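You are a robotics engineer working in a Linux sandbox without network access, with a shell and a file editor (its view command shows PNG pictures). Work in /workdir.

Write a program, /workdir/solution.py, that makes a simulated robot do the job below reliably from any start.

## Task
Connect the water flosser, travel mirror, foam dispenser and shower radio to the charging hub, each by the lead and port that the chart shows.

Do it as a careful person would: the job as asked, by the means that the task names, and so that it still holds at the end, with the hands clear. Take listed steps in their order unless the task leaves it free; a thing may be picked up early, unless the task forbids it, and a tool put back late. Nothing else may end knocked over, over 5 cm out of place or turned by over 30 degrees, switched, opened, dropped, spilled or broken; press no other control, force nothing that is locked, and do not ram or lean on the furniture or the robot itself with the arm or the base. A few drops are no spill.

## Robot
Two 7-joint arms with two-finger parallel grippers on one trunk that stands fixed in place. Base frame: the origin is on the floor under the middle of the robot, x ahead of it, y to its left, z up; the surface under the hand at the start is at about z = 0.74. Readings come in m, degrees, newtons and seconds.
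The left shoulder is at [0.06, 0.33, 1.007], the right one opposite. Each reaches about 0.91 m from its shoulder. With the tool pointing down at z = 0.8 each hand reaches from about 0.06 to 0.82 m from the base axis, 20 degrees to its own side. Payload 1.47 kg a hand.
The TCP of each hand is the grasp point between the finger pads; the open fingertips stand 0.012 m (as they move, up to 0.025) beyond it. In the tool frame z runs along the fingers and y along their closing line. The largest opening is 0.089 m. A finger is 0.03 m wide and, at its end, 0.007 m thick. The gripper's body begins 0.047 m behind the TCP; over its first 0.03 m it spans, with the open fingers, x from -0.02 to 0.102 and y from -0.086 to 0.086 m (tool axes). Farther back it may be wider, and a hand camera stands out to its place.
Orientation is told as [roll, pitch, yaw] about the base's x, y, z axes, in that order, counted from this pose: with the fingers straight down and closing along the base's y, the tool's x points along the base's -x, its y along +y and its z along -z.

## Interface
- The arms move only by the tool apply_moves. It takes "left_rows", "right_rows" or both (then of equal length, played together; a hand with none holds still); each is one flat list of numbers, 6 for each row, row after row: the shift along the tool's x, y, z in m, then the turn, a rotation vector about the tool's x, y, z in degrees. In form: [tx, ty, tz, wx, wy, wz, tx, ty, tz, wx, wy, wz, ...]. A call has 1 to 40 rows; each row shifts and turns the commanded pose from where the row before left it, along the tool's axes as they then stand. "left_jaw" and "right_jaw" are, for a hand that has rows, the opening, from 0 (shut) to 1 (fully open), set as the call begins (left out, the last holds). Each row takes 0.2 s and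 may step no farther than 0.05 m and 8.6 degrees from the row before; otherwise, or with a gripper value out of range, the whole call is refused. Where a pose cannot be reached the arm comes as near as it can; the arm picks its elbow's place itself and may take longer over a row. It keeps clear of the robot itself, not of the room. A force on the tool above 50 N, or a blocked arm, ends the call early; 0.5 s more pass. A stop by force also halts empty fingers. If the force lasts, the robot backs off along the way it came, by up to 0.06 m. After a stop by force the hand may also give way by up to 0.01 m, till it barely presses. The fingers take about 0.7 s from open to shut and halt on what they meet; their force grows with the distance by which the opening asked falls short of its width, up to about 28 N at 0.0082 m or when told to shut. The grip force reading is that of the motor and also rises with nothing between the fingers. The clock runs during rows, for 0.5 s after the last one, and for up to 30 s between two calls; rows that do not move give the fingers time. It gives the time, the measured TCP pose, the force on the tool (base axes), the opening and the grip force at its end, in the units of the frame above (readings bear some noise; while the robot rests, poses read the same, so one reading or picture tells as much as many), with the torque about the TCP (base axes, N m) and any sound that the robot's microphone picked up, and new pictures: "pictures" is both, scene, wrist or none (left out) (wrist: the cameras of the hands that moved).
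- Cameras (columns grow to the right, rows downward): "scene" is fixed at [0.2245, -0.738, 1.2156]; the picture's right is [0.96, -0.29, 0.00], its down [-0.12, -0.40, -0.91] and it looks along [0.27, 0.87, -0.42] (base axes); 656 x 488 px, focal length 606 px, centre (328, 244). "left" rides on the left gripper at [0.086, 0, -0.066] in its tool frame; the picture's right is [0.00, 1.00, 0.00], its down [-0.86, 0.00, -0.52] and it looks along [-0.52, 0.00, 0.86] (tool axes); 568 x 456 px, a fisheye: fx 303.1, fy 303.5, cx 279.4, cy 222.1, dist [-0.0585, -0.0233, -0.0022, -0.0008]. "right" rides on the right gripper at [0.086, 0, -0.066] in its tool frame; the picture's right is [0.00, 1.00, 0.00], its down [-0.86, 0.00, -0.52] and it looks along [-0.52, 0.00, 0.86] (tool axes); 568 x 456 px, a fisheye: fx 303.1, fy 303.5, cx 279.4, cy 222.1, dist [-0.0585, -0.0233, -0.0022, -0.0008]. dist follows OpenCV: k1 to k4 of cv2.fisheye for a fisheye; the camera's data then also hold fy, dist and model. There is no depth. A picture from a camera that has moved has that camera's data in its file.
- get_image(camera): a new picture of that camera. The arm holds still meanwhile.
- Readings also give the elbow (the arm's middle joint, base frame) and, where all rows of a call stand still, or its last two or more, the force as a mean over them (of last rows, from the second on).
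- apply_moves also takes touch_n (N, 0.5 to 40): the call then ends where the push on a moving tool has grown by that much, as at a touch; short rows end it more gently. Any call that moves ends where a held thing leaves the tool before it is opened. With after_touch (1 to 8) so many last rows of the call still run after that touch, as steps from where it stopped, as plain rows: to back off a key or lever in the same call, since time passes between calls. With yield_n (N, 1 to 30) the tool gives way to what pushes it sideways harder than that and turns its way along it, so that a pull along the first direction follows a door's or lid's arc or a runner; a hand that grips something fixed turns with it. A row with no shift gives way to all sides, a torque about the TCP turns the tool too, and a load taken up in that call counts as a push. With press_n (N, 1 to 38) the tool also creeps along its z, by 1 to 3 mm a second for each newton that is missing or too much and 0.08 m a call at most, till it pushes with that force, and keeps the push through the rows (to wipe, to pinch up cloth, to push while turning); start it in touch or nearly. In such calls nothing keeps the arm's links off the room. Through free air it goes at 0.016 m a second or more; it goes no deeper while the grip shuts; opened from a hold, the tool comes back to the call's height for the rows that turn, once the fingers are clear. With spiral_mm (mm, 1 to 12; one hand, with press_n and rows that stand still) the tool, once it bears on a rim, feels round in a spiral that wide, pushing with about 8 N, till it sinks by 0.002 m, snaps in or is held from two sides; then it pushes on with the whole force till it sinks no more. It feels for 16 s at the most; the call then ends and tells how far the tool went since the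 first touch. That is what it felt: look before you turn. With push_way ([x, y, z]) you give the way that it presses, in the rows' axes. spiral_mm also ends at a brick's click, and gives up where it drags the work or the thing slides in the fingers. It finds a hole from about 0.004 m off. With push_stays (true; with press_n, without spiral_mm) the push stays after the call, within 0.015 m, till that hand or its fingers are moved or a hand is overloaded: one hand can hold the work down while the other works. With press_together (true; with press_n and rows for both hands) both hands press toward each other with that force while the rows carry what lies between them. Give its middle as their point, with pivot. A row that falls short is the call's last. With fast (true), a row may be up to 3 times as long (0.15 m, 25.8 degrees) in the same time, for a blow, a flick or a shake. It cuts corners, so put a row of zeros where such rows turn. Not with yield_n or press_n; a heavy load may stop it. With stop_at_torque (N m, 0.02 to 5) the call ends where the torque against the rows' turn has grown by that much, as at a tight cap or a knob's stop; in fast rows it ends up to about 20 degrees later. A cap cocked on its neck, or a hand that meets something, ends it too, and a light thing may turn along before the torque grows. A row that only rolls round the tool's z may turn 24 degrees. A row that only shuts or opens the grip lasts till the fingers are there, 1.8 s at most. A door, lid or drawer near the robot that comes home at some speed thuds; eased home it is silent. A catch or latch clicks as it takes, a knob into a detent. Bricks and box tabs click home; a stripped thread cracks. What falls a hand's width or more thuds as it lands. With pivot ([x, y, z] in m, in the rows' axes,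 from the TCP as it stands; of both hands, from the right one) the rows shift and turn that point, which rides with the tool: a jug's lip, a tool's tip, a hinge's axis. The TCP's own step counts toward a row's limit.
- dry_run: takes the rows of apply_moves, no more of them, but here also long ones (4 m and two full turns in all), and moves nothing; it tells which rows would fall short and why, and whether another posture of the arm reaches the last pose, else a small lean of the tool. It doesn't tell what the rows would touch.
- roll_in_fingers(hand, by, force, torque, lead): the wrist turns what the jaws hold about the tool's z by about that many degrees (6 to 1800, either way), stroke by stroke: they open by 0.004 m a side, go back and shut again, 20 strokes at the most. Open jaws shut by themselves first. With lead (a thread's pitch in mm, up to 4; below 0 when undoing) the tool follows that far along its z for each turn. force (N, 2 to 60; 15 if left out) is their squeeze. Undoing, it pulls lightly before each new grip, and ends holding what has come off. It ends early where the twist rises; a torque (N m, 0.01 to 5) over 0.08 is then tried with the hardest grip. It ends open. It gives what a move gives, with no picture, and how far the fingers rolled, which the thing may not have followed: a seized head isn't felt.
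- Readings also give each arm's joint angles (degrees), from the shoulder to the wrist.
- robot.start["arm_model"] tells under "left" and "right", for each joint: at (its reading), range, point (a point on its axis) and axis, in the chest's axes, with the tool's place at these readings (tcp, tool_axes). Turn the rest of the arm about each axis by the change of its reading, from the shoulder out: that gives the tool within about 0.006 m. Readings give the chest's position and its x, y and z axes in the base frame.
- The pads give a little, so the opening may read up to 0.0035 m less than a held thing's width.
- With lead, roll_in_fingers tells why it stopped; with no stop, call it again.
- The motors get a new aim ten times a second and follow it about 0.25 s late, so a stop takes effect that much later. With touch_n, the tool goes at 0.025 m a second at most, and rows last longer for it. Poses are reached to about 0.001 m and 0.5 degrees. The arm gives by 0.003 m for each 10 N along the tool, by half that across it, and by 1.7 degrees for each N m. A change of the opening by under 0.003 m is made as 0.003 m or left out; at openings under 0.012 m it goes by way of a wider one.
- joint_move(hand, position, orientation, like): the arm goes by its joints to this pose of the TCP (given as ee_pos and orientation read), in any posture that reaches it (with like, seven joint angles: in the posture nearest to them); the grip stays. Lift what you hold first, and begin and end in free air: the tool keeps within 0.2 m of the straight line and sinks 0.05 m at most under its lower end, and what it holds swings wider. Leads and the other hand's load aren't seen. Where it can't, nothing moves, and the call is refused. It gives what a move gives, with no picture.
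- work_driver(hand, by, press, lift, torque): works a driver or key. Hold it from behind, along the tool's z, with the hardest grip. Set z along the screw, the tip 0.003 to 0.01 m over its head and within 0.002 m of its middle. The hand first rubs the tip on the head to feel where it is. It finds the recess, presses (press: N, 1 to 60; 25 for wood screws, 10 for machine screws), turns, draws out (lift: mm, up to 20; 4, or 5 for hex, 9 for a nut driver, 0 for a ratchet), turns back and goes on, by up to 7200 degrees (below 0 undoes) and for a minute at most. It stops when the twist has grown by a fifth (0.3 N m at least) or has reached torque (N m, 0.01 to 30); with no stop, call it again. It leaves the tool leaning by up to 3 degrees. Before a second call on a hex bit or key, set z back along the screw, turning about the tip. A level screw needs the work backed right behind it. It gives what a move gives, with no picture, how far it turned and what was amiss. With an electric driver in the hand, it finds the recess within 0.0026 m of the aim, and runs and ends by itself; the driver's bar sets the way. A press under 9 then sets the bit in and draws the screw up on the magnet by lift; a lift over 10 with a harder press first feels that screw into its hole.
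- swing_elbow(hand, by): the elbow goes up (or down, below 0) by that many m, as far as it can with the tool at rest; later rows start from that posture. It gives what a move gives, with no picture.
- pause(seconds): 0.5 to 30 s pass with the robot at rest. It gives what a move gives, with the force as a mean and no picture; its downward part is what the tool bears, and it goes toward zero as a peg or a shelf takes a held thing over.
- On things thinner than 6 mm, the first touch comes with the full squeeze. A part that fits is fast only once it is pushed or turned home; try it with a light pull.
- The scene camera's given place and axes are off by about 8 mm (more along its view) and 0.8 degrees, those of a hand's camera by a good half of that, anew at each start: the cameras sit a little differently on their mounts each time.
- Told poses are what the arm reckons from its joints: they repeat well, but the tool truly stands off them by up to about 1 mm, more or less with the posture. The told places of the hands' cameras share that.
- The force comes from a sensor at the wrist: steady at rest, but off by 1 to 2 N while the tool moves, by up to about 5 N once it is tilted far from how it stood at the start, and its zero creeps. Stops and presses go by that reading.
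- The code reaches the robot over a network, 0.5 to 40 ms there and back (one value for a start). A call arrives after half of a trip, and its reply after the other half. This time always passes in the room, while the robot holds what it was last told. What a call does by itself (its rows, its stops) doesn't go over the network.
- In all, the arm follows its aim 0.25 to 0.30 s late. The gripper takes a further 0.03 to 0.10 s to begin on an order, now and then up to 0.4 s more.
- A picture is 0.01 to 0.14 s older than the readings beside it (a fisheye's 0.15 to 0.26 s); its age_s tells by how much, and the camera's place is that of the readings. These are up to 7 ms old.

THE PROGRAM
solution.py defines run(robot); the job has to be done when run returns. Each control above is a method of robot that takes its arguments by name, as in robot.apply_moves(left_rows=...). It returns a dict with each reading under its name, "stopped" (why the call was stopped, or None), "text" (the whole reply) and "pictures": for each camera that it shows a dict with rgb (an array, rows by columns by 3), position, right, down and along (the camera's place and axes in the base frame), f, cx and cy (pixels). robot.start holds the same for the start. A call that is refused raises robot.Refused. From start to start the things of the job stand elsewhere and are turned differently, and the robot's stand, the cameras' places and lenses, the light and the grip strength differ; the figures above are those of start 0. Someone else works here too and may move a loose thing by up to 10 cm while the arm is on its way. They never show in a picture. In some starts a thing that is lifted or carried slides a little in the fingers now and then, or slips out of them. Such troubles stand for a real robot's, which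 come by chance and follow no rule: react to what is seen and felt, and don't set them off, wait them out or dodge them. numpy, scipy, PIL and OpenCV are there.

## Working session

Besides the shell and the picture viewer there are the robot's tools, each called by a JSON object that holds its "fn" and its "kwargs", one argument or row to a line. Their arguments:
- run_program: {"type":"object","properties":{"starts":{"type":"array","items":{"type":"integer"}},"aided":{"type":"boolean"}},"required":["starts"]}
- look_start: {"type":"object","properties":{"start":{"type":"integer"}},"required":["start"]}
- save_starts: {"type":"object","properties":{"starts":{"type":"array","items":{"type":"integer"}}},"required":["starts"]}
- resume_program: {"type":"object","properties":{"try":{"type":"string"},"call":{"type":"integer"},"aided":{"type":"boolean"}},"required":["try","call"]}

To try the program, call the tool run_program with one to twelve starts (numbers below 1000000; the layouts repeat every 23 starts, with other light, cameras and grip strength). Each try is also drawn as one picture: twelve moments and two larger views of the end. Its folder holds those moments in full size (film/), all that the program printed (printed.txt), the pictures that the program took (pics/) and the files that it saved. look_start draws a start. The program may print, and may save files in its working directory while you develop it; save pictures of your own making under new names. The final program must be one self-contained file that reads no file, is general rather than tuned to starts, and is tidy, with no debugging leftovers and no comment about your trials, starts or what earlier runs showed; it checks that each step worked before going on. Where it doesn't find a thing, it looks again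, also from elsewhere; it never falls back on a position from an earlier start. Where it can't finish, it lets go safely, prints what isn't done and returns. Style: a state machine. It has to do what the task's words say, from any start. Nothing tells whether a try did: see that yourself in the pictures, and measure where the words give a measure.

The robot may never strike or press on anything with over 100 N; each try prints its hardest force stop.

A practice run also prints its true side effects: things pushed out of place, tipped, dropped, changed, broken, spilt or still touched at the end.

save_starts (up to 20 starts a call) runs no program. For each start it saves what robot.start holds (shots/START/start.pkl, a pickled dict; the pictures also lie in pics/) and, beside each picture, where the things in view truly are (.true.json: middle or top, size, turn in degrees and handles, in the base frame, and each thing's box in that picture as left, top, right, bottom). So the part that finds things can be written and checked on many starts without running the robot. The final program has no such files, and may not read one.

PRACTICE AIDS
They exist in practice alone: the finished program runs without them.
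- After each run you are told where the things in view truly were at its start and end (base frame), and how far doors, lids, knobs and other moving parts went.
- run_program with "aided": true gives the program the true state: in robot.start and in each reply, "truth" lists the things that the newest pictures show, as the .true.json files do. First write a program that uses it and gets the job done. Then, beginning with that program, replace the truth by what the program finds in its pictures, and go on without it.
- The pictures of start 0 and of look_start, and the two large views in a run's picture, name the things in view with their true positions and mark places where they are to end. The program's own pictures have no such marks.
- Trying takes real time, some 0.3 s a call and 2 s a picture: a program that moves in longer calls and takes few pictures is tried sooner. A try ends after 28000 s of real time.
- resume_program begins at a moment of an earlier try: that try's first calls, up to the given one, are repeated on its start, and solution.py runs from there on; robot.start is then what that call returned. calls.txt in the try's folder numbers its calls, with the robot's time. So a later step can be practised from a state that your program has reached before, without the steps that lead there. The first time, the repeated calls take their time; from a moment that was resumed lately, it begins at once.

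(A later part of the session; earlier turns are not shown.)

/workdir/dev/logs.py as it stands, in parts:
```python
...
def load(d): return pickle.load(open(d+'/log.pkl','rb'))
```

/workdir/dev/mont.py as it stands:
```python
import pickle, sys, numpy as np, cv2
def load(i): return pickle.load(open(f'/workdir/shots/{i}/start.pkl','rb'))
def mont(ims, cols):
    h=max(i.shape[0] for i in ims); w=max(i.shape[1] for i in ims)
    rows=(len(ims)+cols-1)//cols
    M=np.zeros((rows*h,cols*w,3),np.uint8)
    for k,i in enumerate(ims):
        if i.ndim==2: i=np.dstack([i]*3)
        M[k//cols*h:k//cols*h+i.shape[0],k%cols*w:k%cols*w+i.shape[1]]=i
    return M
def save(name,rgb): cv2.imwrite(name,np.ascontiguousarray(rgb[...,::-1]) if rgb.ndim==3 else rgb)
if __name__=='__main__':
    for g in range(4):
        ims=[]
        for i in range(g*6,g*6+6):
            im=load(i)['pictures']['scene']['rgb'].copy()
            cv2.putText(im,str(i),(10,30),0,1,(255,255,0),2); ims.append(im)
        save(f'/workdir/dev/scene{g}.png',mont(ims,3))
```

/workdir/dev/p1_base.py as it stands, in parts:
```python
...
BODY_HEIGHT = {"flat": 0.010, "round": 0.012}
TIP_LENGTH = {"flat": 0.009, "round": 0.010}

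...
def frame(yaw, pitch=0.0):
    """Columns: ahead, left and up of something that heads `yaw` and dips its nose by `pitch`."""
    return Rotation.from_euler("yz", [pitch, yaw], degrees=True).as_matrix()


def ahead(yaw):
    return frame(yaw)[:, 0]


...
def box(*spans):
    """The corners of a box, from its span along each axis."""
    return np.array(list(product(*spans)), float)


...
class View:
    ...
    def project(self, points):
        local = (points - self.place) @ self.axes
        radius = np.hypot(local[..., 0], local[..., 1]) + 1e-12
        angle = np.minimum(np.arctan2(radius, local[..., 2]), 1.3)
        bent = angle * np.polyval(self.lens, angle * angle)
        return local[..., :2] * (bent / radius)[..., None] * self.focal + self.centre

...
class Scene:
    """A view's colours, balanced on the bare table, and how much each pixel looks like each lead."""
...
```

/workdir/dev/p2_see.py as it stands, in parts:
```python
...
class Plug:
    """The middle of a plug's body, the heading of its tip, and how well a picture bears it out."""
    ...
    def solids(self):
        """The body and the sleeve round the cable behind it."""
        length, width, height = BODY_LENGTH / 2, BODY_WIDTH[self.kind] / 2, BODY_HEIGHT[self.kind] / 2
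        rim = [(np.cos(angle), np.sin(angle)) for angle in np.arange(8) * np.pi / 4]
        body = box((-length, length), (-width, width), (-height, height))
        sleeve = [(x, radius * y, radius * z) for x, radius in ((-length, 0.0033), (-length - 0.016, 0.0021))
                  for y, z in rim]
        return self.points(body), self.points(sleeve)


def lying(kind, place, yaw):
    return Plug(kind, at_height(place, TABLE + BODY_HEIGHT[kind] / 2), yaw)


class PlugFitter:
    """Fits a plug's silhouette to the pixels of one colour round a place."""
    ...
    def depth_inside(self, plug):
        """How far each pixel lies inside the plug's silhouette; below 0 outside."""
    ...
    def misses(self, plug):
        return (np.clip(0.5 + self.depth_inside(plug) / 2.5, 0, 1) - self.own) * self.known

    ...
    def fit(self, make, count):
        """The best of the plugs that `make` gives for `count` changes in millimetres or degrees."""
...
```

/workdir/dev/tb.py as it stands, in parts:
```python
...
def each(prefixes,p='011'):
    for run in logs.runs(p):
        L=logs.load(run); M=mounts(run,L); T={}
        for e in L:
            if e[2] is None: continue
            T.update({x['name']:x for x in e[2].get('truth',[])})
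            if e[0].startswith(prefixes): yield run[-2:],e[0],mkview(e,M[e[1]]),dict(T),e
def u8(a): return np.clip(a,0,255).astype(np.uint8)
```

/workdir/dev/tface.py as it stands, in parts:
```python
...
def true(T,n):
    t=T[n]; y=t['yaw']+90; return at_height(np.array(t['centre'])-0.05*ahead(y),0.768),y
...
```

```bash
cd /workdir; cat dev/collect1.py; echo ------; cat dev/aided008.py; echo ------; cat dev/tb.py dev/logs.py dev/tplug.py dev/vl.py
```

```text
import numpy as np, pickle, os
from scipy.spatial.transform import Rotation as Rot
R0=np.diag([-1.,1.,-1.])
OUT=open('out.txt','a') if '/runs/' in os.getcwd() else None
def ori(roll=0,pitch=0,yaw=0): return Rot.from_euler('xyz',[roll,pitch,yaw],degrees=True).as_matrix()@R0
class Bot:
    def __init__(s,robot):
        s.r=robot; s.last=robot.start; s.log=[]
    def pose(s,h):
        return np.array(s.last[h+'_ee_pos']), ori(*s.last[h+'_orientation'])
    def rows(s,p0,Ra,p1,Rb,step=0.04,turn=7):
        w=Rot.from_matrix(Ra.T@Rb).as_rotvec()
        n=int(max(1,np.ceil(np.linalg.norm(p1-p0)/step),np.ceil(np.degrees(np.linalg.norm(w))/turn)))
        out=[]
        for k in range(n):
            Rk=Ra@Rot.from_rotvec(w*k/n).as_matrix()
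            out.append(list(Rk.T@(p1-p0)/n)+list(np.degrees(w)/n))
        return out
    def call(s,h,rows,jaw=None,**kw):
        a={h+'_rows':[float(x) for r in rows for x in r]}
        if jaw is not None: a[h+'_jaw']=float(jaw)
        s.last=s.r.apply_moves(**a,**kw)
        return s.last
    def move(s,h,p,R=None,jaw=None,step=0.04,turn=7,still=4,**kw):
        p0,Ra=s.pose(h)
        if R is None: R=Ra
        rows=s.rows(p0,Ra,np.array(p,float),R,step,turn)+[[0]*6]*still
        for k in range(0,len(rows),40): r=s.call(h,rows[k:k+40],jaw,**kw)
        return r
    def pic(s,c,tag=''):
        r=s.r.get_image(camera=c)
        s.log.append((tag,c,r,{k:v for k,v in s.last.items() if k not in('pictures',)}))
        return r
    def show(s,h,tag=''):
        l=s.last
        print(tag,'t',l['time'],l[h+'_ee_pos'],l[h+'_orientation'],'F',l[h+'_wrist_force'],'M',l[h+'_moment'],'w',l[h+'_gripper_width'],'g',l[h+'_grasp_force'],'stop',l['stopped'],[x for x in l['text'].split('\n') if not x.startswith(('left_','right_','chest','time','left joints','right joints'))],file=OUT,flush=True)
    def dump(s): pickle.dump(s.log,open('log.pkl','wb'))
Z=np.array([0,0,1.])
def uv(yaw):
    a=np.radians(yaw); return np.array([np.cos(a),np.sin(a),0]),np.array([-np.sin(a),np.cos(a),0])
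class TB(Bot):
    def __init__(s,robot):
        Bot.__init__(s,robot); s.T={}; s.upd(robot.start)
    def upd(s,r):
        for t in r.get('truth',[]): s.T[t['name']]=t
    def look(s,h,tag=''): s.upd(s.pic(h,tag))
    def tell(s,*ns): print('     ',[(n,s.T[n]['centre'],s.T[n]['yaw']+90,s.T[n]['tilt']) for n in ns],file=OUT,flush=True)
    def go(s,h,p,R,**kw):
        s.move(h,p,R,still=1,**kw); kw.pop('jaw',None); s.move(h,p,R,still=1)
    def push(s,h,n):
        t=s.T[n]; u,v=uv(t['yaw']+90); f=np.array(t['centre'])-0.05*u; f[2]=0.74+0.028+0.0203
        R=ori(0,-15,0); X=np.array([1.,0,0])
        s.move(h,f-0.033*X+0.05*Z,R,jaw=0,still=0); s.move(h,f-0.033*X,R,still=0)
        s.call(h,[[0]*6]*20,press_n=12,push_way=[float(x) for x in R.T@X]); s.show(h,'push')
        p,_=s.pose(h); s.move(h,p-0.02*X+0.03*Z,R); s.look(h,'pushed'); s.tell(n)
        return p[0]+0.021
    def grasp(s,h,n):
        t=s.T[n]; u,v=uv(t['yaw']+90); c=np.array(t['centre']); g=c-0.010*u; g[2]=0.769; R=ori(0,-15,t['yaw']+90)
        s.move(h,g+0.05*Z,R,jaw=0.33,still=0); s.go(h,g+0.005*Z,R); s.move(h,g,R,still=1); s.show(h,'down')
        s.call(h,[[0]*6]*4,jaw=0); s.show(h,'grip'); s.look(h,'grip'); s.tell(n)
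        p,R=s.pose(h); s.move(h,p+0.023*Z,R); s.look(h,'lift'); s.tell(n)
        return p[2]
import time
SG={'left':1,'right':-1}; OT={'left':'right','right':'left'}; X=np.array([1.,0,0])
def run(robot):
    t0=time.time()
    b=TB(robot)
    try: job(b)
    finally:
        print('real',time.time()-t0,file=OUT,flush=True); b.dump()
def job(b):
    def ready(h):
        b.last=b.r.joint_move(hand=h,position=[0.46,SG[h]*0.42,1.0],orientation=[0,-15,0],like=[-120,53,122,135,-49,70,-155])
    def up(h):
        p,R=b.pose(h); b.move(h,[min(p[0],0.55),p[1],0.96],R,still=0); ready(h)
    for h in sorted(SG,key=lambda h:-abs(b.pose(h)[0][1])):
        b.last=b.r.joint_move(hand=h,position=[0.56,SG[h]*0.20,1.05],orientation=[0,0,0],like=[-51,25,80,93,-25,83,-148])
        ready(h)
    for h in SG:
        b.move(h,[0.44,SG[h]*0.42,1.08],ori(0,-45,0),jaw=1); b.look(h,'cal'); b.show(h); print(b.last[h+'_joint angles'],file=OUT)
        b.call(h,[[0]*6]*4,jaw=0.4); b.look(h,'cal')
    for h in SG:
        for y in (0.28,0.05):
            b.move(h,[0.48,SG[h]*y,0.94],ori(0,-35,0),jaw=1); b.look(h,'row')
        if h=='left':
            hub=b.T['charging hub']['centre']
            b.move(h,[hub[0]-0.17,hub[1],1.0],ori(0,-58,0)); b.look(h,'chart'); b.show(h)
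        up(h)
    def face(n):
        t=b.T[n]; u,v=uv(t['yaw']+90); f=np.array(t['centre'])-0.05*u; f[2]=0.768; return f,t['yaw']+90
    R=ori(0,-15,0)
    for h,names in (('left',['water flosser','travel mirror','charging hub']),('right',['shower radio','foam dispenser'])):
        for n in names:
            f,yaw=face(n)
            b.move(h,f-0.05*X+0.075*Z,R,jaw=0.6); b.look(h,'before '+n); f,yaw=face(n)
            b.move(h,f-0.036*X+0.017*Z,R,still=0)
            b.call(h,[[0]*6]*15,press_n=20,push_way=[float(x) for x in R.T@X]); b.show(h,'push'); b.log.append(('push '+n,h,None,{k:v for k,v in b.last.items() if k!='pictures'}))
            p,_=b.pose(h); b.move(h,p-0.02*X,R,still=0); b.move(h,p-0.03*X+0.05*Z,ori(0,-30,0),jaw=0.33); b.look(h,'face '+n)
            b.move(h,p-0.035*X+0.025*Z+[0,0.04*SG[h],0],R,jaw=0.2); b.look(h,'side '+n)
            b.move(h,p-0.035*X+0.06*Z,R,still=0)
        fx=face('charging hub')[0][0]
        b.move(h,[fx-0.12,SG[h]*0.22,0.94],ori(0,0,0),jaw=1); b.look(h,'ov'); b.show(h)
        for n in sorted([n for n in b.T if n.endswith('plug') and b.T[n]['centre'][1]*SG[h]>=0],key=lambda n:abs(b.T[n]['centre'][1])):
            t=b.T[n]; yaw=t['yaw']+90; u,v=uv(yaw); g=np.array(t['centre'])-0.010*u; g[2]=0.769
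            b.move(h,g+0.06*Z,ori(0,-15,SG[h]*max(SG[h]*yaw,-25)),jaw=0.33); b.look(h,'near '+n); b.show(h)
        up(h)
------
import numpy as np, pickle, os
from scipy.spatial.transform import Rotation as Rot
R0=np.diag([-1.,1.,-1.])
OUT=open('out.txt','a') if '/runs/' in os.getcwd() else None
def ori(roll=0,pitch=0,yaw=0): return Rot.from_euler('xyz',[roll,pitch,yaw],degrees=True).as_matrix()@R0
class Bot:
    def __init__(s,robot):
        s.r=robot; s.last=robot.start; s.log=[]
    def pose(s,h):
        return np.array(s.last[h+'_ee_pos']), ori(*s.last[h+'_orientation'])
    def rows(s,p0,Ra,p1,Rb,step=0.04,turn=7):
        w=Rot.from_matrix(Ra.T@Rb).as_rotvec()
        n=int(max(1,np.ceil(np.linalg.norm(p1-p0)/step),np.ceil(np.degrees(np.linalg.norm(w))/turn)))
        out=[]
        for k in range(n):
            Rk=Ra@Rot.from_rotvec(w*k/n).as_matrix()
            out.append(list(Rk.T@(p1-p0)/n)+list(np.degrees(w)/n))
        return out
    def call(s,h,rows,jaw=None,**kw):
        a={h+'_rows':[float(x) for r in rows for x in r]}
        if jaw is not None: a[h+'_jaw']=float(jaw)
        s.last=s.r.apply_moves(**a,**kw)
        return s.last
    def move(s,h,p,R=None,jaw=None,step=0.04,turn=7,still=4,**kw):
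        p0,Ra=s.pose(h)
        if R is None: R=Ra
        rows=s.rows(p0,Ra,np.array(p,float),R,step,turn)+[[0]*6]*still
        for k in range(0,len(rows),40): r=s.call(h,rows[k:k+40],jaw,**kw)
        return r
    def pic(s,c,tag=''):
        r=s.r.get_image(camera=c)
        s.log.append((tag,c,r,{k:v for k,v in s.last.items() if k not in('pictures',)}))
        return r
    def show(s,h,tag=''):
        l=s.last
        print(tag,'t',l['time'],l[h+'_ee_pos'],l[h+'_orientation'],'F',l[h+'_wrist_force'],'M',l[h+'_moment'],'w',l[h+'_gripper_width'],'g',l[h+'_grasp_force'],'stop',l['stopped'],[x for x in l['text'].split('\n') if not x.startswith(('left_','right_','chest','time','left joints','right joints'))],file=OUT,flush=True)
    def dump(s): pickle.dump(s.log,open('log.pkl','wb'))
Z=np.array([0,0,1.])
def uv(yaw):
    a=np.radians(yaw); return np.array([np.cos(a),np.sin(a),0]),np.array([-np.sin(a),np.cos(a),0])
class TB(Bot):
    def __init__(s,robot):
        Bot.__init__(s,robot); s.T={}; s.upd(robot.start)
    def upd(s,r):
        for t in r.get('truth',[]): s.T[t['name']]=t
    def look(s,h,tag=''): s.upd(s.pic(h,tag))
    def tell(s,*ns): print("     ",[(n[:12],s.T[n]["centre"],s.T[n]["yaw"]+90,s.T[n]["tilt"]) for n in ns],file=OUT,flush=True)
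    def go(s,h,p,R,**kw):
        s.move(h,p,R,still=1,**kw); kw.pop('jaw',None); s.move(h,p,R,still=1)
    def push(s,h,n):
        t=s.T[n]; u,v=uv(t['yaw']+90); f=np.array(t['centre'])-0.05*u; f[2]=0.74+0.028+0.0203
        R=ori(0,-15,0); X=np.array([1.,0,0])
        s.move(h,f-0.033*X+0.05*Z,R,jaw=0,still=0); s.move(h,f-0.033*X,R,still=0)
        s.call(h,[[0]*6]*20,press_n=12,push_way=[float(x) for x in R.T@X]); s.show(h,'push')
        p,_=s.pose(h); s.move(h,p-0.02*X+0.03*Z,R); s.look(h,'pushed'); s.tell(n)
        return p[0]+0.021
    def grasp(s,h,n):
        t=s.T[n]; u,v=uv(t['yaw']+90); c=np.array(t['centre']); g=c-0.010*u; g[2]=0.769; R=ori(0,-15,t['yaw']+90)
        s.move(h,g+0.05*Z,R,jaw=0.33,still=0); s.go(h,g+0.005*Z,R); s.move(h,g,R,still=1); s.show(h,'down')
        s.call(h,[[0]*6]*4,jaw=0); s.show(h,'grip'); s.look(h,'grip'); s.tell(n)
        p,R=s.pose(h); s.move(h,p+0.023*Z,R); s.look(h,'lift'); s.tell(n)
        return p[2]
import time
CH=[('green','foam dispenser',4),('red','travel mirror',1),('orange','shower radio',3),('blue','water flosser',2)]
SG={'left':1,'right':-1}; OT={'left':'right','right':'left'}; X=np.array([1.,0,0])
def run(robot):
    t0=time.time()
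    b=TB(robot)
    try: job(b)
    finally:
        print('real',time.time()-t0,file=OUT,flush=True); b.dump()
def job(b):
    cur=[None]
    def park(h):
        p,R=b.pose(h)
        if p[2]<0.9: b.move(h,[p[0]-0.03,p[1],0.92],R,still=0)
        b.move(h,[0.33,SG[h]*0.45,1.05],ori(0,-10,0),still=0)
    def use(h):
        if cur[0]!=h: park(OT[h])
        cur[0]=h
    for h in SG:
        b.move(h,[0.36,SG[h]*0.45,1.10],ori(0,-45,0)); b.look(h,'cal')
        b.call(h,[[0]*6]*4,jaw=0.4); b.look(h,'cal')
    for h in SG:
        b.move(h,[0.46,SG[h]*0.17,1.0],ori(0,0,0),jaw=1); b.look(h,'ov0')
    hub=b.T['charging hub']['centre']
    h='left' if hub[1]>0 else 'right'; use(h)
    b.move(h,[hub[0]-0.15,hub[1]+0.0,1.0],ori(0,-45,0)); b.look(h,'chart')
    b.move(h,[hub[0]-0.15,hub[1]+0.0,1.0],ori(0,-20,0)); b.look(h,'row')
    def face(n):
        t=b.T[n]; u,v=uv(t['yaw']+90); f=np.array(t['centre'])-0.05*u; f[2]=0.768; return f,t['yaw']+90
    order=['charging hub']+(['travel mirror','water flosser','foam dispenser','shower radio'] if h=='left' else ['foam dispenser','shower radio','travel mirror','water flosser'])
    R=ori(0,-15,0)
    for n in order:
        f,yaw=face(n)
        if n!='charging hub': h='left' if n in('travel mirror','water flosser') else 'right'
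        use(h)
        b.move(h,f-0.065*X+0.075*Z,R,jaw=0.6); b.look(h,'face '+n); b.tell(n); f,yaw=face(n)
        b.move(h,f-0.036*X+0.017*Z,R,still=0)
        b.call(h,[[0]*6]*15,press_n=20,push_way=[float(x) for x in R.T@X]); b.show(h,'push')
        p,_=b.pose(h); b.move(h,p-0.02*X,R,still=0); b.move(h,p-0.045*X+0.058*Z,R); b.look(h,'face '+n); b.tell(n)
    for col,dev,port in CH:
        for kind in ('flat','round'):
            n=f'{col} {kind} plug'; tgt='charging hub' if kind=='flat' else dev
            off=(2.5-port)*0.036 if kind=='flat' else 0
            for attempt in range(2):
                f,yaw=face(tgt); c=np.array(b.T[n]['centre'])
                d={h:max(np.hypot(q[0]-0.06,q[1]-SG[h]*0.33) for q in (c,f+[0,off,0])) for h in SG}
                h=min(d,key=d.get); use(h); print('==',n,h,file=OUT)
                b.move(h,[f[0]-0.17,c[1],0.93],ori(0,0,0),jaw=0.33); b.look(h,'ov')
                t=b.T[n]; u,v=uv(t['yaw']+90); c=np.array(t['centre']); g=c-0.010*u; g[2]=0.769; R=ori(0,-15,t['yaw']+90)
                b.move(h,g+0.07*Z,R); b.look(h,'near '+n); b.tell(n)
                t=b.T[n]; u,v=uv(t['yaw']+90); c=np.array(t['centre']); g=c-0.010*u; g[2]=0.769; R=ori(0,-15,t['yaw']+90)
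                b.move(h,g+0.015*Z,R,still=1); b.move(h,g+0.005*Z,R,still=0)
                b.move(h,g-0.005*Z,R,touch_n=3,step=0.001,still=0); b.last['stopped']=b.last['stopped'] and 'touch'; b.last['text']=''; b.show(h,'down')
                b.call(h,[list(R.T@Z*0.0008)+[0,0,0]]); b.call(h,[[0]*6]*3,jaw=0); b.show(h,'grip'); b.look(h,'grip '+n); b.tell(n)
                p,R=b.pose(h); zg=p[2]; b.move(h,p+0.045*Z,R); b.look(h,'lift '+n); b.tell(n)
                f,yaw=face(tgt); u,v=uv(yaw); q=f+off*v; q[2]=zg+0.028-(0.005 if kind=='flat' else 0.006); R=ori(0,-15,yaw)
                b.move(h,q-0.06*u+0.022*Z,R,step=0.025); b.show(h,'carried'); b.look(h,'carried '+n); b.tell(n)
                if b.last[h+'_gripper_width']<0.008:
                    b.move(h,q-0.07*u+0.08*Z,R,jaw=0.33); b.look(h,'lost'); continue
                b.go(h,q-0.038*u,R,step=0.02); b.show(h,'front'); b.look(h,'front '+n); b.tell(n,tgt)
                b.call(h,[[0]*6]*5,press_n=30,spiral_mm=4,push_way=[float(x) for x in R.T@u]); b.show(h,'press'); b.look(h,'pressed '+n); b.tell(n,tgt)
                b.call(h,[[0]*6]*2,jaw=0.29 if kind=='flat' else 0.25); p,_=b.pose(h)
                b.move(h,p+0.02*Z-0.003*u,R,still=0); b.move(h,p+0.06*Z-0.02*u,R); b.look(h,'done '+n); b.tell(n)
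                if b.T[n]['centre'][2]>0.76: break
    park(h)
------
import pickle,os,sys,glob,time
import logs
from mont import mont,save
exec(open('/workdir/dev/p1_base.py').read())
if os.path.exists('/workdir/dev/p2_see.py'): exec(open('/workdir/dev/p2_see.py').read())
def mkview(e,mount=np.zeros(6)):
    t,c,r,l=e; return View(r['pictures'][c],np.array(l[c+'_ee_pos']),attitude(*l[c+'_orientation']),l[c+'_gripper_width'],mount)
def mounts(run,L,redo=False):
    f=run+'/mounts.pkl'
    if redo or not os.path.exists(f):
        pickle.dump({h:calibrate([mkview(e) for e in L if e[0]=='cal' and e[1]==h][:2]) for h in SIDE},open(f,'wb'))
    return {h:v[0] for h,v in pickle.load(open(f,'rb')).items()}
def each(prefixes,p='011'):
    for run in logs.runs(p):
        L=logs.load(run); M=mounts(run,L); T={}
        for e in L:
            if e[2] is None: continue
            T.update({x['name']:x for x in e[2].get('truth',[])})
            if e[0].startswith(prefixes): yield run[-2:],e[0],mkview(e,M[e[1]]),dict(T),e
def u8(a): return np.clip(a,0,255).astype(np.uint8)
import pickle,glob,numpy as np
def runs(p='011'): return sorted(glob.glob(f'/workdir/runs/{p}*'))
def load(d): return pickle.load(open(d+'/log.pkl','rb'))
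from tb import *
import collections
t0=time.time()
for k,t,v,T,e in each(('chart',)):
    hub=Face(np.array(T[HUB]['centre'])-[.04,0,0],0); r=read_chart(v,hub); print(k,r and ''.join(x[1][0]+x[2][0] for x in r),end=' | ')
print(time.time()-t0)
for tag,p in (('ov','011'),('ov','008'),('near','011'),('near','008')):
  G=[];bad=[];t0=time.time();n0=0
  for k,t,v,T,e in each((tag,),p):
    if t=='ov0': continue
    sc=Scene(v); fx=round(T[HUB]['centre'][0]/.05+.45)*.05-0.08; n0+=1
    fx=max(T[n]['centre'][0] for n in DEVICE_COLOURS if n in T)-0.05
    for col in LEAD_COLOURS:
        if tag=='near' and col not in t: continue
        ps=loose_plugs(sc,col,fx-0.005); used=set()
        for kind in BODY_WIDTH:
            n=f'{col} {kind} plug'
            if n not in T or T[n]['centre'][2]>0.76: continue
            c=np.array(T[n]['centre']); m=[i for i,q in enumerate(ps) if np.linalg.norm(q.middle-c)<0.015]; used|=set(m)
            if tag=='near' and n not in t: continue
            if abs(c[1]-v.place[1])>0.24: continue
            if not m: print('miss',k,t,n,(c-v.place).round(2),v.project(c).round()); continue
            q=ps[m[0]]; d=frame(q.yaw).T@(q.middle-c)*1000; dy=wrapped(q.yaw-T[n]['yaw']-90)
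            G.append((q.score,d[0],d[1],dy,q.kind==kind))
            if q.kind!=kind or abs(dy)>12: print('wrong',k,t,n,q.kind,round(dy),round(q.score,2),(c-v.place).round(2))
        bad+=[(round(q.score,2),k,col,q.middle[:2].round(2).tolist()) for i,q in enumerate(ps) if i not in used and abs(q.middle[1]-v.place[1])<0.26]
  g=np.array(G); print(tag,p,len(g),'%.1fs'%((time.time()-t0)/n0),np.percentile(g[:,0],[0,10,50]).round(2),g[:,1:].mean(0).round(2),g[:,1:4].std(0).round(1),abs(g[:,1:4]).max(0).round(1)); print('  false',sorted(bad)[::-1][:8])
import sys, pickle, glob, cv2, numpy as np
from mont import *
# vl.py run out cols scale tagprefix[:k]...
run,out,cols,sc=sys.argv[1],sys.argv[2],int(sys.argv[3]),float(sys.argv[4])
L=pickle.load(open(glob.glob(f'/workdir/runs/{run}*')[0]+'/log.pkl','rb')); ims=[]; crop=None; gam=1
for n in sys.argv[5:]:
    if n.startswith('crop='): crop=[int(x) for x in n[5:].split(',')]; continue
    if n.startswith('gam='): gam=float(n[4:]); continue
    tag,_,k=n.partition(':'); S=[e for e in L if e[0].startswith(tag)]
    if k: S=[S[int(i)] for i in k.split(',')]
    for t,c,r,l in S:
        im=r['pictures'][c]['rgb']
        if crop: im=im[crop[1]:crop[3],crop[0]:crop[2]]
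        im=cv2.resize((255*(im/255.)**gam).astype(np.uint8),None,fx=sc,fy=sc,interpolation=cv2.INTER_CUBIC)
        cv2.putText(im,t,(5,20),0,0.6,(255,255,0),1); ims.append(im)
save(f'/workdir/dev/{out}.png',mont(ims,cols))
```

View /workdir/start0/pics/000_scene.png

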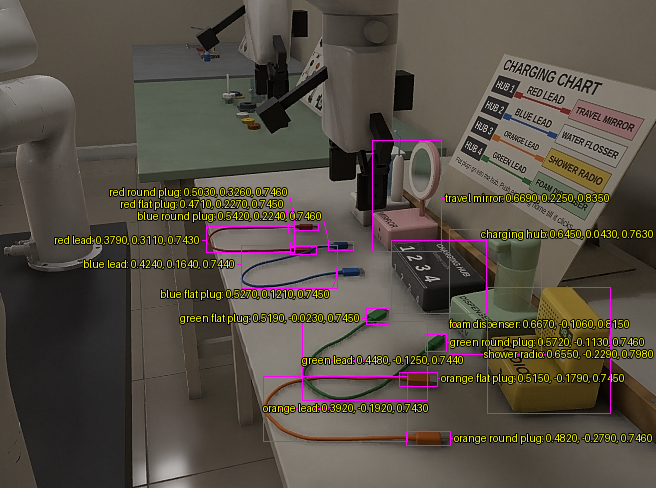

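```bash
cd /workdir/dev; cat > t2.py <<'EOF'
from tb import *
# measure fitted width/length with free size, for true plugs
import collections
class P2(Plug):
    pass
res=collections.defaultdict(list); ims=[]
for tag,p in (('ov','011'),('near','011')):
  for k,t,v,T,e in each((tag,),p):
    sc=Scene(v)
    for n,x in T.items():
        if not n.endswith('plug'): continue
        col,kind,_=n.split(); c=np.array(x['centre'])
        if tag=='near' and n not in t: continue
        if abs(c[1]-v.place[1])>0.2: continue
        f=PlugFitter(sc,col,c); pl=lying(kind,c,x['yaw']+90)
        if not len(f.pixels): continue
        best=[]
        for sh in np.arange(-1,2.6,0.25):
            d=f.depth_inside(pl)
            best.append((np.sum(((np.clip(0.5+(d-sh)/2.5,0,1)-f.own)*f.known)**2),sh))
        px=1000*np.linalg.norm(c-v.place)/v.focal[0]
        res[tag,kind,col].append((min(best)[1],px))
        if tag=='ov' and len(ims)<32 and k in('46','49','52'):
            u,w=v.project(c).astype(int); im=v.rgb[max(w-24,0):w+24,max(u-24,0):u+24]
            if im.shape[:2]==(48,48):
                im=cv2.resize(u8(im*1.4),None,fx=4,fy=4,interpolation=cv2.INTER_NEAREST)
                for s in pl.solids():
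                    h=cv2.convexHull(((v.project(s)-[u-24,w-24]+0.5)*4).astype(np.int32)); cv2.polylines(im,[h],True,(255,255,255),1)
                cv2.putText(im,kind,(3,14),0,0.5,(0,0,0),1); ims.append(im)
for k in sorted(res): a=np.array(res[k]); print(k,len(a),a.mean(0).round(2),a[:,0].std().round(2))
save('a.png',mont(ims,8))
EOF
python t2.py
```

```text
('near', 'flat', 'blue') 12 [1.   0.55] 0.23
('near', 'flat', 'green') 12 [1.   0.56] 0.27
('near', 'flat', 'orange') 12 [0.71 0.55] 0.17
('near', 'flat', 'red') 12 [0.88 0.55] 0.22
('near', 'round', 'blue') 12 [1.46 0.55] 0.22
('near', 'round', 'green') 12 [1.4  0.55] 0.16
('near', 'round', 'orange') 12 [1.25 0.55] 0.37
('near', 'round', 'red') 12 [1.38 0.55] 0.24
('ov', 'flat', 'blue') 11 [0.91 1.08] 0.19
('ov', 'flat', 'green') 10 [1.12 1.06] 0.17
('ov', 'flat', 'orange') 12 [0.83 0.97] 0.19
('ov', 'flat', 'red') 12 [0.81 0.95] 0.18
('ov', 'round', 'blue') 11 [1.16 0.99] 0.16
('ov', 'round', 'green') 12 [1.29 1.  ] 0.32
('ov', 'round', 'orange') 12 [1.08 0.98] 0.21
('ov', 'round', 'red') 11 [1.32 1.01] 0.34
```

View /workdir/dev/a.png

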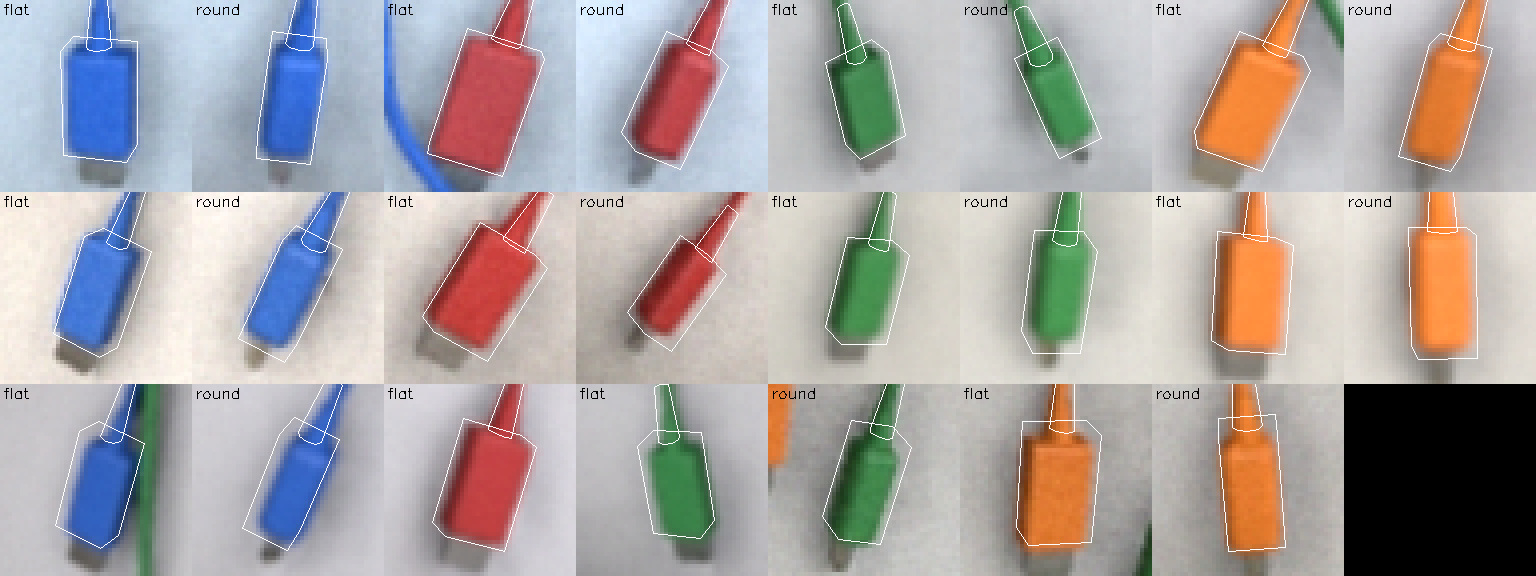

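```bash
cd /workdir/dev; python - <<'EOF'
s=open('p2_see.py').read()
s=s.replace("""        body = box((-length, length), (-width, width), (-height, height))
""","""        body = np.concatenate([box((-1, 1), (-1, 1), (-1, 1)) * ([length, width, height] - BEVEL[self.kind] * (1 - axis))
                               for axis in (X, Y, Z)])
""")
s=s.replace("np.clip(0.5 + self.depth_inside(plug) / 2.5, 0, 1)","np.clip(0.35 + self.depth_inside(plug) / 2.5, 0, 1)")
open('p2_see.py','w').write(s)
s=open('p1_base.py').read()
s=s.replace("""TIP_LENGTH = {""","""BEVEL = {"flat": 0.0015, "round": 0.0020}
TIP_LENGTH = {""")
open('p1_base.py','w').write(s)
EOF
python t2.py; python tplug.py | cut -c1-250 | tail -40
```

```text
('near', 'flat', 'blue') 12 [0.35 0.55] 0.16
('near', 'flat', 'green') 12 [0.46 0.56] 0.17
('near', 'flat', 'orange') 12 [0.19 0.55] 0.23
('near', 'flat', 'red') 12 [0.31 0.55] 0.15
('near', 'round', 'blue') 12 [0.75 0.55] 0.1
('near', 'round', 'green') 12 [0.81 0.55] 0.11
('near', 'round', 'orange') 12 [0.54 0.55] 0.14
('near', 'round', 'red') 12 [0.69 0.55] 0.18
('ov', 'flat', 'blue') 11 [0.43 1.08] 0.19
('ov', 'flat', 'green') 10 [0.62 1.06] 0.2
('ov', 'flat', 'orange') 12 [0.44 0.97] 0.15
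('ov', 'flat', 'red') 12 [0.46 0.95] 0.22
('ov', 'round', 'blue') 11 [0.61 0.99] 0.12
('ov', 'round', 'green') 12 [0.71 1.  ] 0.2
('ov', 'round', 'orange') 12 [0.6  0.98] 0.12
('ov', 'round', 'red') 11 [0.8  1.01] 0.3
46 rtbwosgf | 47 rtbwosgf | 48 rtbwosgf | 49 rtbwosgf | 50 rtbwosgf | 51 rtbwosgf | 52 rtbwosgf | 53 rtbwosgf | 54 rtbwosgf | 55 rtbwosgf | 56 rtbwosgf | 57 rtbwosgf | 4.249848127365112
wrong 47 ov green flat plug round -1 0.94 [ 0.09 -0.22 -0.25]
wrong 49 ov orange flat plug round 0 0.95 [ 0.04  0.15 -0.26]
wrong 49 ov green flat plug round 0 0.93 [ 0.13  0.2  -0.26]
wrong 53 ov blue flat plug round 0 0.94 [ 0.12  0.22 -0.26]
ov 011 100 0.4s [0.83 0.87 0.92] [ 0.11 -0.25  0.1   0.96] [1.4 1.  0.7] [3.2 2.7 1.7]
  false []
ov 008 49 0.4s [0.87 0.88 0.9 ] [ 0.31  0.42 -0.04  1.  ] [1.  0.8 0.7] [2.8 1.9 2.6]
  false [(0.96, 't1', 'orange', [0.73, 0.03]), (0.94, 't3', 'orange', [0.63, 0.06]), (0.93, 't3', 'red', [0.63, 0.24]), (0.93, 't1', 'orange', [0.73, 0.06]), (0.93, 't1', 'green', [0.73, -0.14]), (0.91, 't3', 'green', [0.63, -0.11]), (0.91, 't1', 're
near 011 96 0.2s [0.88 0.89 0.92] [ 0.2  -0.25  0.01  1.  ] [1.2 0.6 0.4] [3.2 1.4 1. ]
  false []
near 008 17 0.2s [0.9  0.9  0.93] [ 0.29  0.03 -0.05  1.  ] [0.7 0.6 0.3] [2.2 1.3 0.6]
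  false [(0.71, 't1', 'green', [0.73, 0.02]), (0.69, 't3', 'blue', [0.63, 0.04]), (0.66, 't3', 'green', [0.64, 0.02])]
```

```bash
cd /workdir/dev; sed -i 's/np.clip(0.35 + self.depth_inside(plug) \/ 2.5, 0, 1)/np.clip(0.27 + self.depth_inside(plug) \/ 2.5, 0, 1)/' p2_see.py; python tplug.py | cut -c1-150 | grep -v false | tail -8; cat truth.py | head -20; python - <<'EOF'
import json,glob,numpy as np
for k in range(23):
    T={}
    for f in glob.glob(f'/workdir/shots/{k}/pics/*.true.json'):
        d=json.load(open(f)); d=d if isinstance(d,list) else d.get('things',d)
        for t in d: T[t['name']]=t
    g=lambda n:T[n]['centre'] if n in T else [np.nan]*3
    s=f"{k:2d} fx {g('charging hub')[0]-.05:.2f} "+' '.join(f"{g(n)[1]:+.2f}" for n in ['water flosser','travel mirror','charging hub','foam dispenser','shower radio'])+' |'
    for c in ['blue','red','green','orange']:
        s+=f" {c[0]} "+' '.join(f"{g(f'{c} {kd} plug')[0]:.2f},{g(f'{c} {kd} plug')[1]:+.2f}" for kd in('flat','round'))
    print(s.replace('0.','.'), max(T[n].get('tilt',0) for n in T if n.endswith('plug')))
EOF
```

```text
46 rtbwosgf | 47 rtbwosgf | 48 rtbwosgf | 49 rtbwosgf | 50 rtbwosgf | 51 rtbwosgf | 52 rtbwosgf | 53 rtbwosgf | 54 rtbwosgf | 55 rtbwosgf | 56 rtbwosg
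ov 011 100 0.3s [0.83 0.87 0.91] [ 0.15 -0.24  0.11  1.  ] [1.4 1.  0.7] [3.2 2.7 1.8]
ov 008 49 0.4s [0.87 0.88 0.9 ] [ 0.33  0.43 -0.05  1.  ] [1.  0.8 0.6] [2.8 1.9 1.8]
near 011 96 0.2s [0.88 0.89 0.92] [ 0.22 -0.25  0.01  1.  ] [1.2 0.6 0.4] [3.1 1.4 1.1]
near 008 17 0.2s [0.9  0.9  0.93] [ 0.31  0.04 -0.05  1.  ] [0.7 0.6 0.3] [2.1 1.3 0.6]
import json, pickle, numpy as np, os
def truth(i):
    d={}
    for j in [i+23,i]:
      if not os.path.exists(f'/workdir/shots/{j}'): continue
      if j!=i: continue
      for c in ['scene','left','right']:
        for t in json.load(open(f'/workdir/shots/{j}/pics/000_{c}.true.json'))['things']:
            d[t['name']]=t
    return d
if __name__=='__main__':
    for i in range(26):
        d=truth(i); s=pickle.load(open(f'/workdir/shots/{i}/start.pkl','rb'))
        print(i,'L',s['left_ee_pos'],'R',s['right_ee_pos'], 'chest', s['chest position'])
        print('   ',' | '.join(f"{n.split()[-1][:5]} {d[n]['centre'][0]:.3f} {d[n]['centre'][1]:.3f} {d[n]['yaw']+90:.0f} {d[n]['foot_top_z'][0]}" if n in d else n+'?' for n in ['water flosser','travel mirror','charging hub','foam dispenser','shower radio']))
        print('   ',' | '.join(f"{c[0]}{k[0]} {d[n]['centre'][0]:.3f} {d[n]['centre'][1]:.3f} {d[n]['yaw']+90:.0f}" if n in d else n+'?' for c in ['red','blue','green','orange'] for k in ['flat','round'] for n in [f'{c} {k} plug']))
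    print(set(k for i in range(25) for k in truth(i)))
    print(truth(3)['water flosser'])
 0 fx .59 +nan +.23 +.04 -.11 -.23 | b .53,+.12 .54,+.22 r .47,+.23 .50,+.33 g .52,-.02 .57,-.11 o .52,-.18 .48,-.28 90
 1 fx .72 +nan +nan +.05 -.13 -.27 | b .66,+.07 .63,+.17 r .65,+.28 .58,+.37 g .61,-.00 .64,-.10 o .56,-.05 .55,-.15 90
 2 fx .67 +nan +.07 -.10 -.27 -.42 | b .60,-.08 .54,+.00 r .56,+.13 .53,+.23 g .57,-.14 .54,-.23 o .56,-.30 .60,-.40 90
 3 fx .62 +.35 +.22 +.05 -.09 +nan | b .45,+.05 .51,+.13 r .51,+.32 .56,+.41 g .54,-.02 .54,-.13 o .46,-.07 .46,-.17 90
 4 fx .70 +.37 +.24 +.06 +nan +nan | b .56,+.04 .61,+.13 r .63,+.29 .65,+.39 g .65,+.05 .65,-.05 o .64,-.14 .58,-.22 90
 5 fx .65 +nan +nan -.05 -.23 -.36 | b .60,-.04 .61,+.06 r .53,+.17 .52,+.28 g .59,-.09 .56,-.19 o .59,-.30 .59,-.41 90
 6 fx nan +.39 +.26 +nan -.05 -.19 | b .53,+.03 .58,+.12 r .55,+.34 .56,+.44 g .60,+.03 .59,-.07 o .57,-.10 .58,-.21 90
 7 fx nan +.30 +.18 +nan -.16 -.30 | b .53,+.01 .51,+.11 r .52,+.24 .55,+.34 g .56,-.06 .54,-.16 o .51,-.21 .49,-.31 90
 8 fx .66 +.20 +.08 -.10 -.25 +nan | b .59,-.03 .58,+.08 r .55,+.12 .60,+.21 g .57,-.17 .55,-.27 o .48,-.32 .53,-.41 90
 9 fx .71 +.26 +.12 -.04 -.21 +nan | b .67,-.04 .65,+.06 r .58,+.06 .61,+.16 g .66,-.13 .63,-.23 o .58,-.28 .57,-.38 90
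10 fx .70 +nan +nan +.04 -.14 -.26 | b .62,+.07 .62,+.18 r .60,+.25 .61,+.36 g .65,-.01 .62,-.11 o .63,-.20 .65,-.31 90
11 fx nan +.41 +.26 +nan +nan +nan | b .64,+.14 .61,+.23 r .56,+.32 .62,+.40 g .59,+.17 .57,+.07 o .65,-.14 .60,-.23 90
12 fx nan +nan +nan +nan +nan +nan | b .63,-.04 .59,+.05 r .62,+.20 .59,+.30 g .62,-.13 .66,-.22 o .61,-.28 .66,-.38 90
13 fx nan +nan +nan +nan -.20 +nan | b .62,-.02 .61,+.08 r .61,+.16 .57,+.25 g .65,+.02 .63,-.08 o .65,-.32 .67,-.42 90
14 fx .61 +nan +.28 +.10 -.06 -.21 | b .48,+.13 .50,+.23 r .46,+.30 .50,+.39 g .51,+.03 .52,-.07 o .57,-.15 .56,-.25 90
15 fx nan +.26 +.13 +nan -.20 -.33 | b .53,-.01 .50,+.09 r .54,+.14 .51,+.24 g .54,-.12 .52,-.22 o .41,-.24 .46,-.34 90
16 fx nan +.30 +.15 +nan -.16 -.32 | b .60,+.06 .60,+.16 r .54,+.11 .56,+.21 g .56,-.07 .58,-.17 o .51,-.18 .57,-.26 90
17 fx .60 +.27 +.12 -.04 -.21 +nan | b .51,+.02 .55,+.11 r .52,+.20 .50,+.30 g .53,-.11 .56,-.21 o .47,-.25 .42,-.34 90
18 fx nan +.26 +.10 +nan -.22 +nan | b .60,-.05 .58,+.05 r .60,+.13 .60,+.23 g .55,-.11 .57,-.21 o .59,-.26 .57,-.36 90
19 fx .66 +nan +.28 +.11 -.05 -.19 | b .54,+.00 .58,+.11 r .59,+.37 .61,+.47 g .54,+.09 .57,-.04 o .56,-.15 .57,-.26 90
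20 fx .66 +.30 +.17 -.01 -.16 +nan | b .55,+.04 .58,+.14 r .57,+.25 .60,+.35 g .55,-.03 .58,-.13 o .52,-.12 .54,-.22 90
21 fx nan +nan +nan +nan -.12 -.26 | b .62,-.03 .62,+.08 r .65,+.17 .65,+.27 g .59,+.03 .59,-.08 o .67,-.13 .64,-.23 90
22 fx nan +nan +nan +nan -.28 -.42 | b .64,-.19 .63,-.08 r .65,+.11 .62,+.21 g .61,-.12 .61,-.23 o .59,-.30 .62,-.40 90
```

```bash
cd /workdir/dev
cat > t3.py <<'EOF'
from tb import *
# in-hand fit on the aided run
for k,t,v,T,e in each(('grip','front','pressed'),'008'):
    tag,col,kind,_=t.split(); x=T[f'{col} {kind} plug']; c=np.array(x['centre']); yaw=e[3][e[1]+'_orientation'][2]
    sc=Scene(v); nom=v.tcp+0.010*ahead(yaw)-(0.029-BODY_HEIGHT[kind]/2)*Z
    f=PlugFitter(sc,col,nom)
    p=f.fit(lambda d:Plug(kind,nom+0.001*d[0]*ahead(yaw),yaw),1)
    q=f.fit(lambda d:Plug(kind,nom+0.001*d[0]*ahead(yaw),yaw,2*d[1]),2)
    r=f.fit(lambda d:Plug(kind,nom+0.001*(d[0]*ahead(yaw)+d[2]*Z),yaw,2*d[1]),3)
    L=lambda m:(frame(yaw).T@(m-nom)*1000).round(1)
    print(k,tag[:4],col[0],kind[0],'true',L(c),x['tilt'],'| %.1f %.2f | %.1f %.1f | %.1f %.1f %.1f'%(L(p.middle)[0],p.score,L(q.middle)[0],q.pitch,L(r.middle)[0],L(r.middle)[2],r.pitch))
EOF
python t3.py; python vl.py 008_start1 a 4 0.9 crop=140,130,420,380 grip:0,1 front:0,1 pressed:0,1 done:0,1
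```

```text
t1 grip g f true [ 0.1  0.4 -0.2] 90 | -0.7 0.76 | -0.8 0.3 | 6.7 -4.6 -5.6
t1 fron g f true [ 0.5  0.8 -0.2] 90 | 0.8 0.80 | 0.6 -1.0 | 4.2 -2.1 -3.2
t1 pres g f true [-0.  -0.9 -0.3] 90 | 0.2 0.84 | 0.3 -2.0 | -0.4 0.4 -1.5
t1 grip g r true [ 1.2  0.9 -0.2] 90 | -0.8 0.80 | -1.8 -6.1 | 11.9 -9.3 -23.1
t1 fron g r true [ 0.4  0.7 -0.5] 90 | 0.0 0.77 | -0.4 -4.7 | 14.6 -10.0 -19.5
t1 pres g r true [-1.7  0.3 -0.6] 87 | -2.1 0.71 | -1.7 -4.2 | -6.2 3.7 2.3
t1 grip r f true [-1.   0.2  0. ] 90 | -0.9 0.83 | -1.2 -2.3 | -2.8 1.0 -1.2
t1 fron r f true [ 0.   0.1 -0.2] 90 | -0.1 0.86 | -0.1 -1.9 | 4.9 -3.1 -6.3
t1 pres r f true [-3.8  0.5 -0.9] 86 | -3.2 0.69 | -3.3 -2.7 | -11.8 6.8 3.0
t1 grip r r true [-0.2 -0.  -0.2] 90 | -1.7 0.78 | -2.5 -5.1 | 12.3 -8.6 -19.6
t1 fron r r true [ 0.1  0.3 -0.5] 90 | -1.2 0.76 | -1.6 -2.5 | 12.9 -8.5 -15.9
t1 pres r r true [-3.5  0.8 -1.3] 86 | -3.8 0.62 | -3.6 -4.3 | -16.5 12.1 -1.9
t1 grip o f true [ 0.   0.3 -0.1] 88 | -0.8 0.78 | -0.8 0.3 | 6.4 -4.4 -5.4
t1 fron o f true [-0.1  0.2  0.4] 88 | 1.2 0.79 | 0.9 -1.2 | 0.2 0.3 -0.8
t1 pres o f true [-0.5  0.5 -0.2] 87 | -0.3 0.74 | -0.4 1.5 | -8.5 5.2 6.4
t1 grip o r true [-0.2 -0.  -0.2] 90 | -1.2 0.82 | -1.9 -4.6 | 8.9 -7.2 -16.3
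t1 fron o r true [ 1.1  1.1 -0.8] 90 | 0.6 0.83 | 0.5 -1.5 | 7.0 -4.2 -6.6
t1 pres o r true [-2.3  0.9 -1.1] 87 | -4.2 0.82 | -4.1 0.3 | -6.5 2.0 2.9
t1 grip b f true [-1.5  0.3  0. ] 90 | -1.1 0.86 | -1.1 -2.8 | -3.7 1.6 -0.6
t1 fron b f true [-1.   0.1 -0.3] 90 | -1.3 0.75 | -1.3 -0.3 | 6.8 -5.2 -7.9
t1 pres b f true [-2.8 -0.2 -0.4] 87 | -2.6 0.76 | -2.7 -4.7 | -5.3 1.8 -1.4
t1 grip b r true [0.2 0.2 0. ] 90 | -2.4 0.70 | -2.4 -1.2 | 11.3 -7.9 -9.9
t1 fron b r true [1.  0.3 0. ] 90 | -1.9 0.67 | -2.3 -1.4 | 17.4 -11.4 -18.0
t1 pres b r true [-2.4  0.1 -1.2] 86 | -6.0 0.78 | -5.5 2.1 | -7.9 1.8 4.6
t3 grip g f true [-0.3 -0.3 -0.3] 90 | -0.1 0.86 | -0.3 -3.5 | 2.5 -1.8 -5.6
t3 fron g f true [-1.  -0.1 -0.6] 90 | 0.3 0.84 | 0.3 -0.8 | -0.3 0.4 -0.4
t3 pres g f true [-3.5 -0.8 -0.9] 90 | -2.6 0.66 | -2.2 -4.1 | 7.5 -7.7 -15.1
t3 grip g r true [-0.1  0.2 -0.2] 90 | -0.7 0.80 | -1.9 -7.6 | 8.8 -6.4 -14.9
t3 fron g r true [ 0.2 -0.3 -0.6] 90 | 0.0 0.79 | -0.7 -4.1 | 9.2 -5.9 -9.3
t3 pres g r true [-3.  -0.5 -0.9] 87 | -2.5 0.67 | -2.1 -6.4 | 12.6 -11.7 -31.3
t3 grip r f true [-0.6  0.3  0.1] 90 | -0.9 0.86 | -0.9 -2.1 | -2.5 1.0 -0.8
t3 fron r f true [-0.6 -0.6  0.2] 90 | -0.8 0.88 | -0.8 -2.1 | 6.6 -4.9 -9.2
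t3 pres r f true [-4.8  0.8 -0.6] 86 | -3.5 0.61 | -0.5 -35.7 | -14.6 12.5 -12.1
t3 grip r r true [-0.4 -0.3 -0.1] 90 | -3.2 0.83 | -3.7 -5.4 | -9.3 3.4 -0.5
t3 fron r r true [-0.6  0.1  0.5] 90 | -1.8 0.80 | -2.3 -2.6 | 9.8 -7.6 -14.8
t3 pres r r true [-1.3  1.6 -0.5] 89 | -2.3 0.68 | -1.7 3.9 | -11.6 6.4 9.3
t3 grip o f true [-0.3 -0.2  0.9] 89 | -0.3 0.74 | -1.7 -6.0 | 9.9 -7.3 -16.8
t3 fron o f true [ 0.1  0.4 -0.6] 95 | -1.9 0.87 | -2.1 -5.4 | -5.5 2.3 -1.8
t3 pres o f true [-1.6 -0.9 -1.8] 90 | -5.2 0.84 | -5.2 -0.5 | -8.4 2.4 3.2
t3 grip o r true [ 0.5 -0.3 -0.2] 90 | -0.4 0.82 | -1.6 -6.8 | 5.8 -4.4 -11.8
t3 fron o r true [0.9 0.1 0.1] 90 | 1.9 0.83 | 1.4 -3.6 | 3.4 -1.1 -4.8
t3 pres o r true [-3.2  0.  -0.8] 87 | -3.5 0.83 | -3.4 -0.3 | -5.7 1.8 1.3
t3 grip b f true [-0.3  0.5 -0.3] 90 | -0.8 0.79 | -0.8 -0.6 | 7.8 -5.8 -8.6
t3 fron b f true [-0.2  0.1  0. ] 90 | -0.8 0.80 | -0.9 -0.8 | 6.4 -4.8 -7.3
t3 pres b f true [-5.8  0.3 -1.4] 86 | -5.5 0.71 | -2.9 -32.0 | -14.3 11.0 -11.5
t3 grip b r true [ 0.2  0.4 -0.3] 90 | -3.3 0.71 | -3.1 -2.0 | 13.3 -10.2 -18.1
t3 fron b r true [-0.3  1.4 -0.1] 90 | -3.0 0.69 | -1.7 3.0 | -7.0 3.1 5.5
t3 pres b r true [-1.6  1.  -0.6] 87 | -5.4 0.66 | -4.7 5.6 | -8.1 3.1 7.5
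t3 grip b r true [ 2.9 -8.8 -7.6] 90 | 6.6 0.00 | 12.2 -9.2 | 13.8 -3.1 -4.6
```

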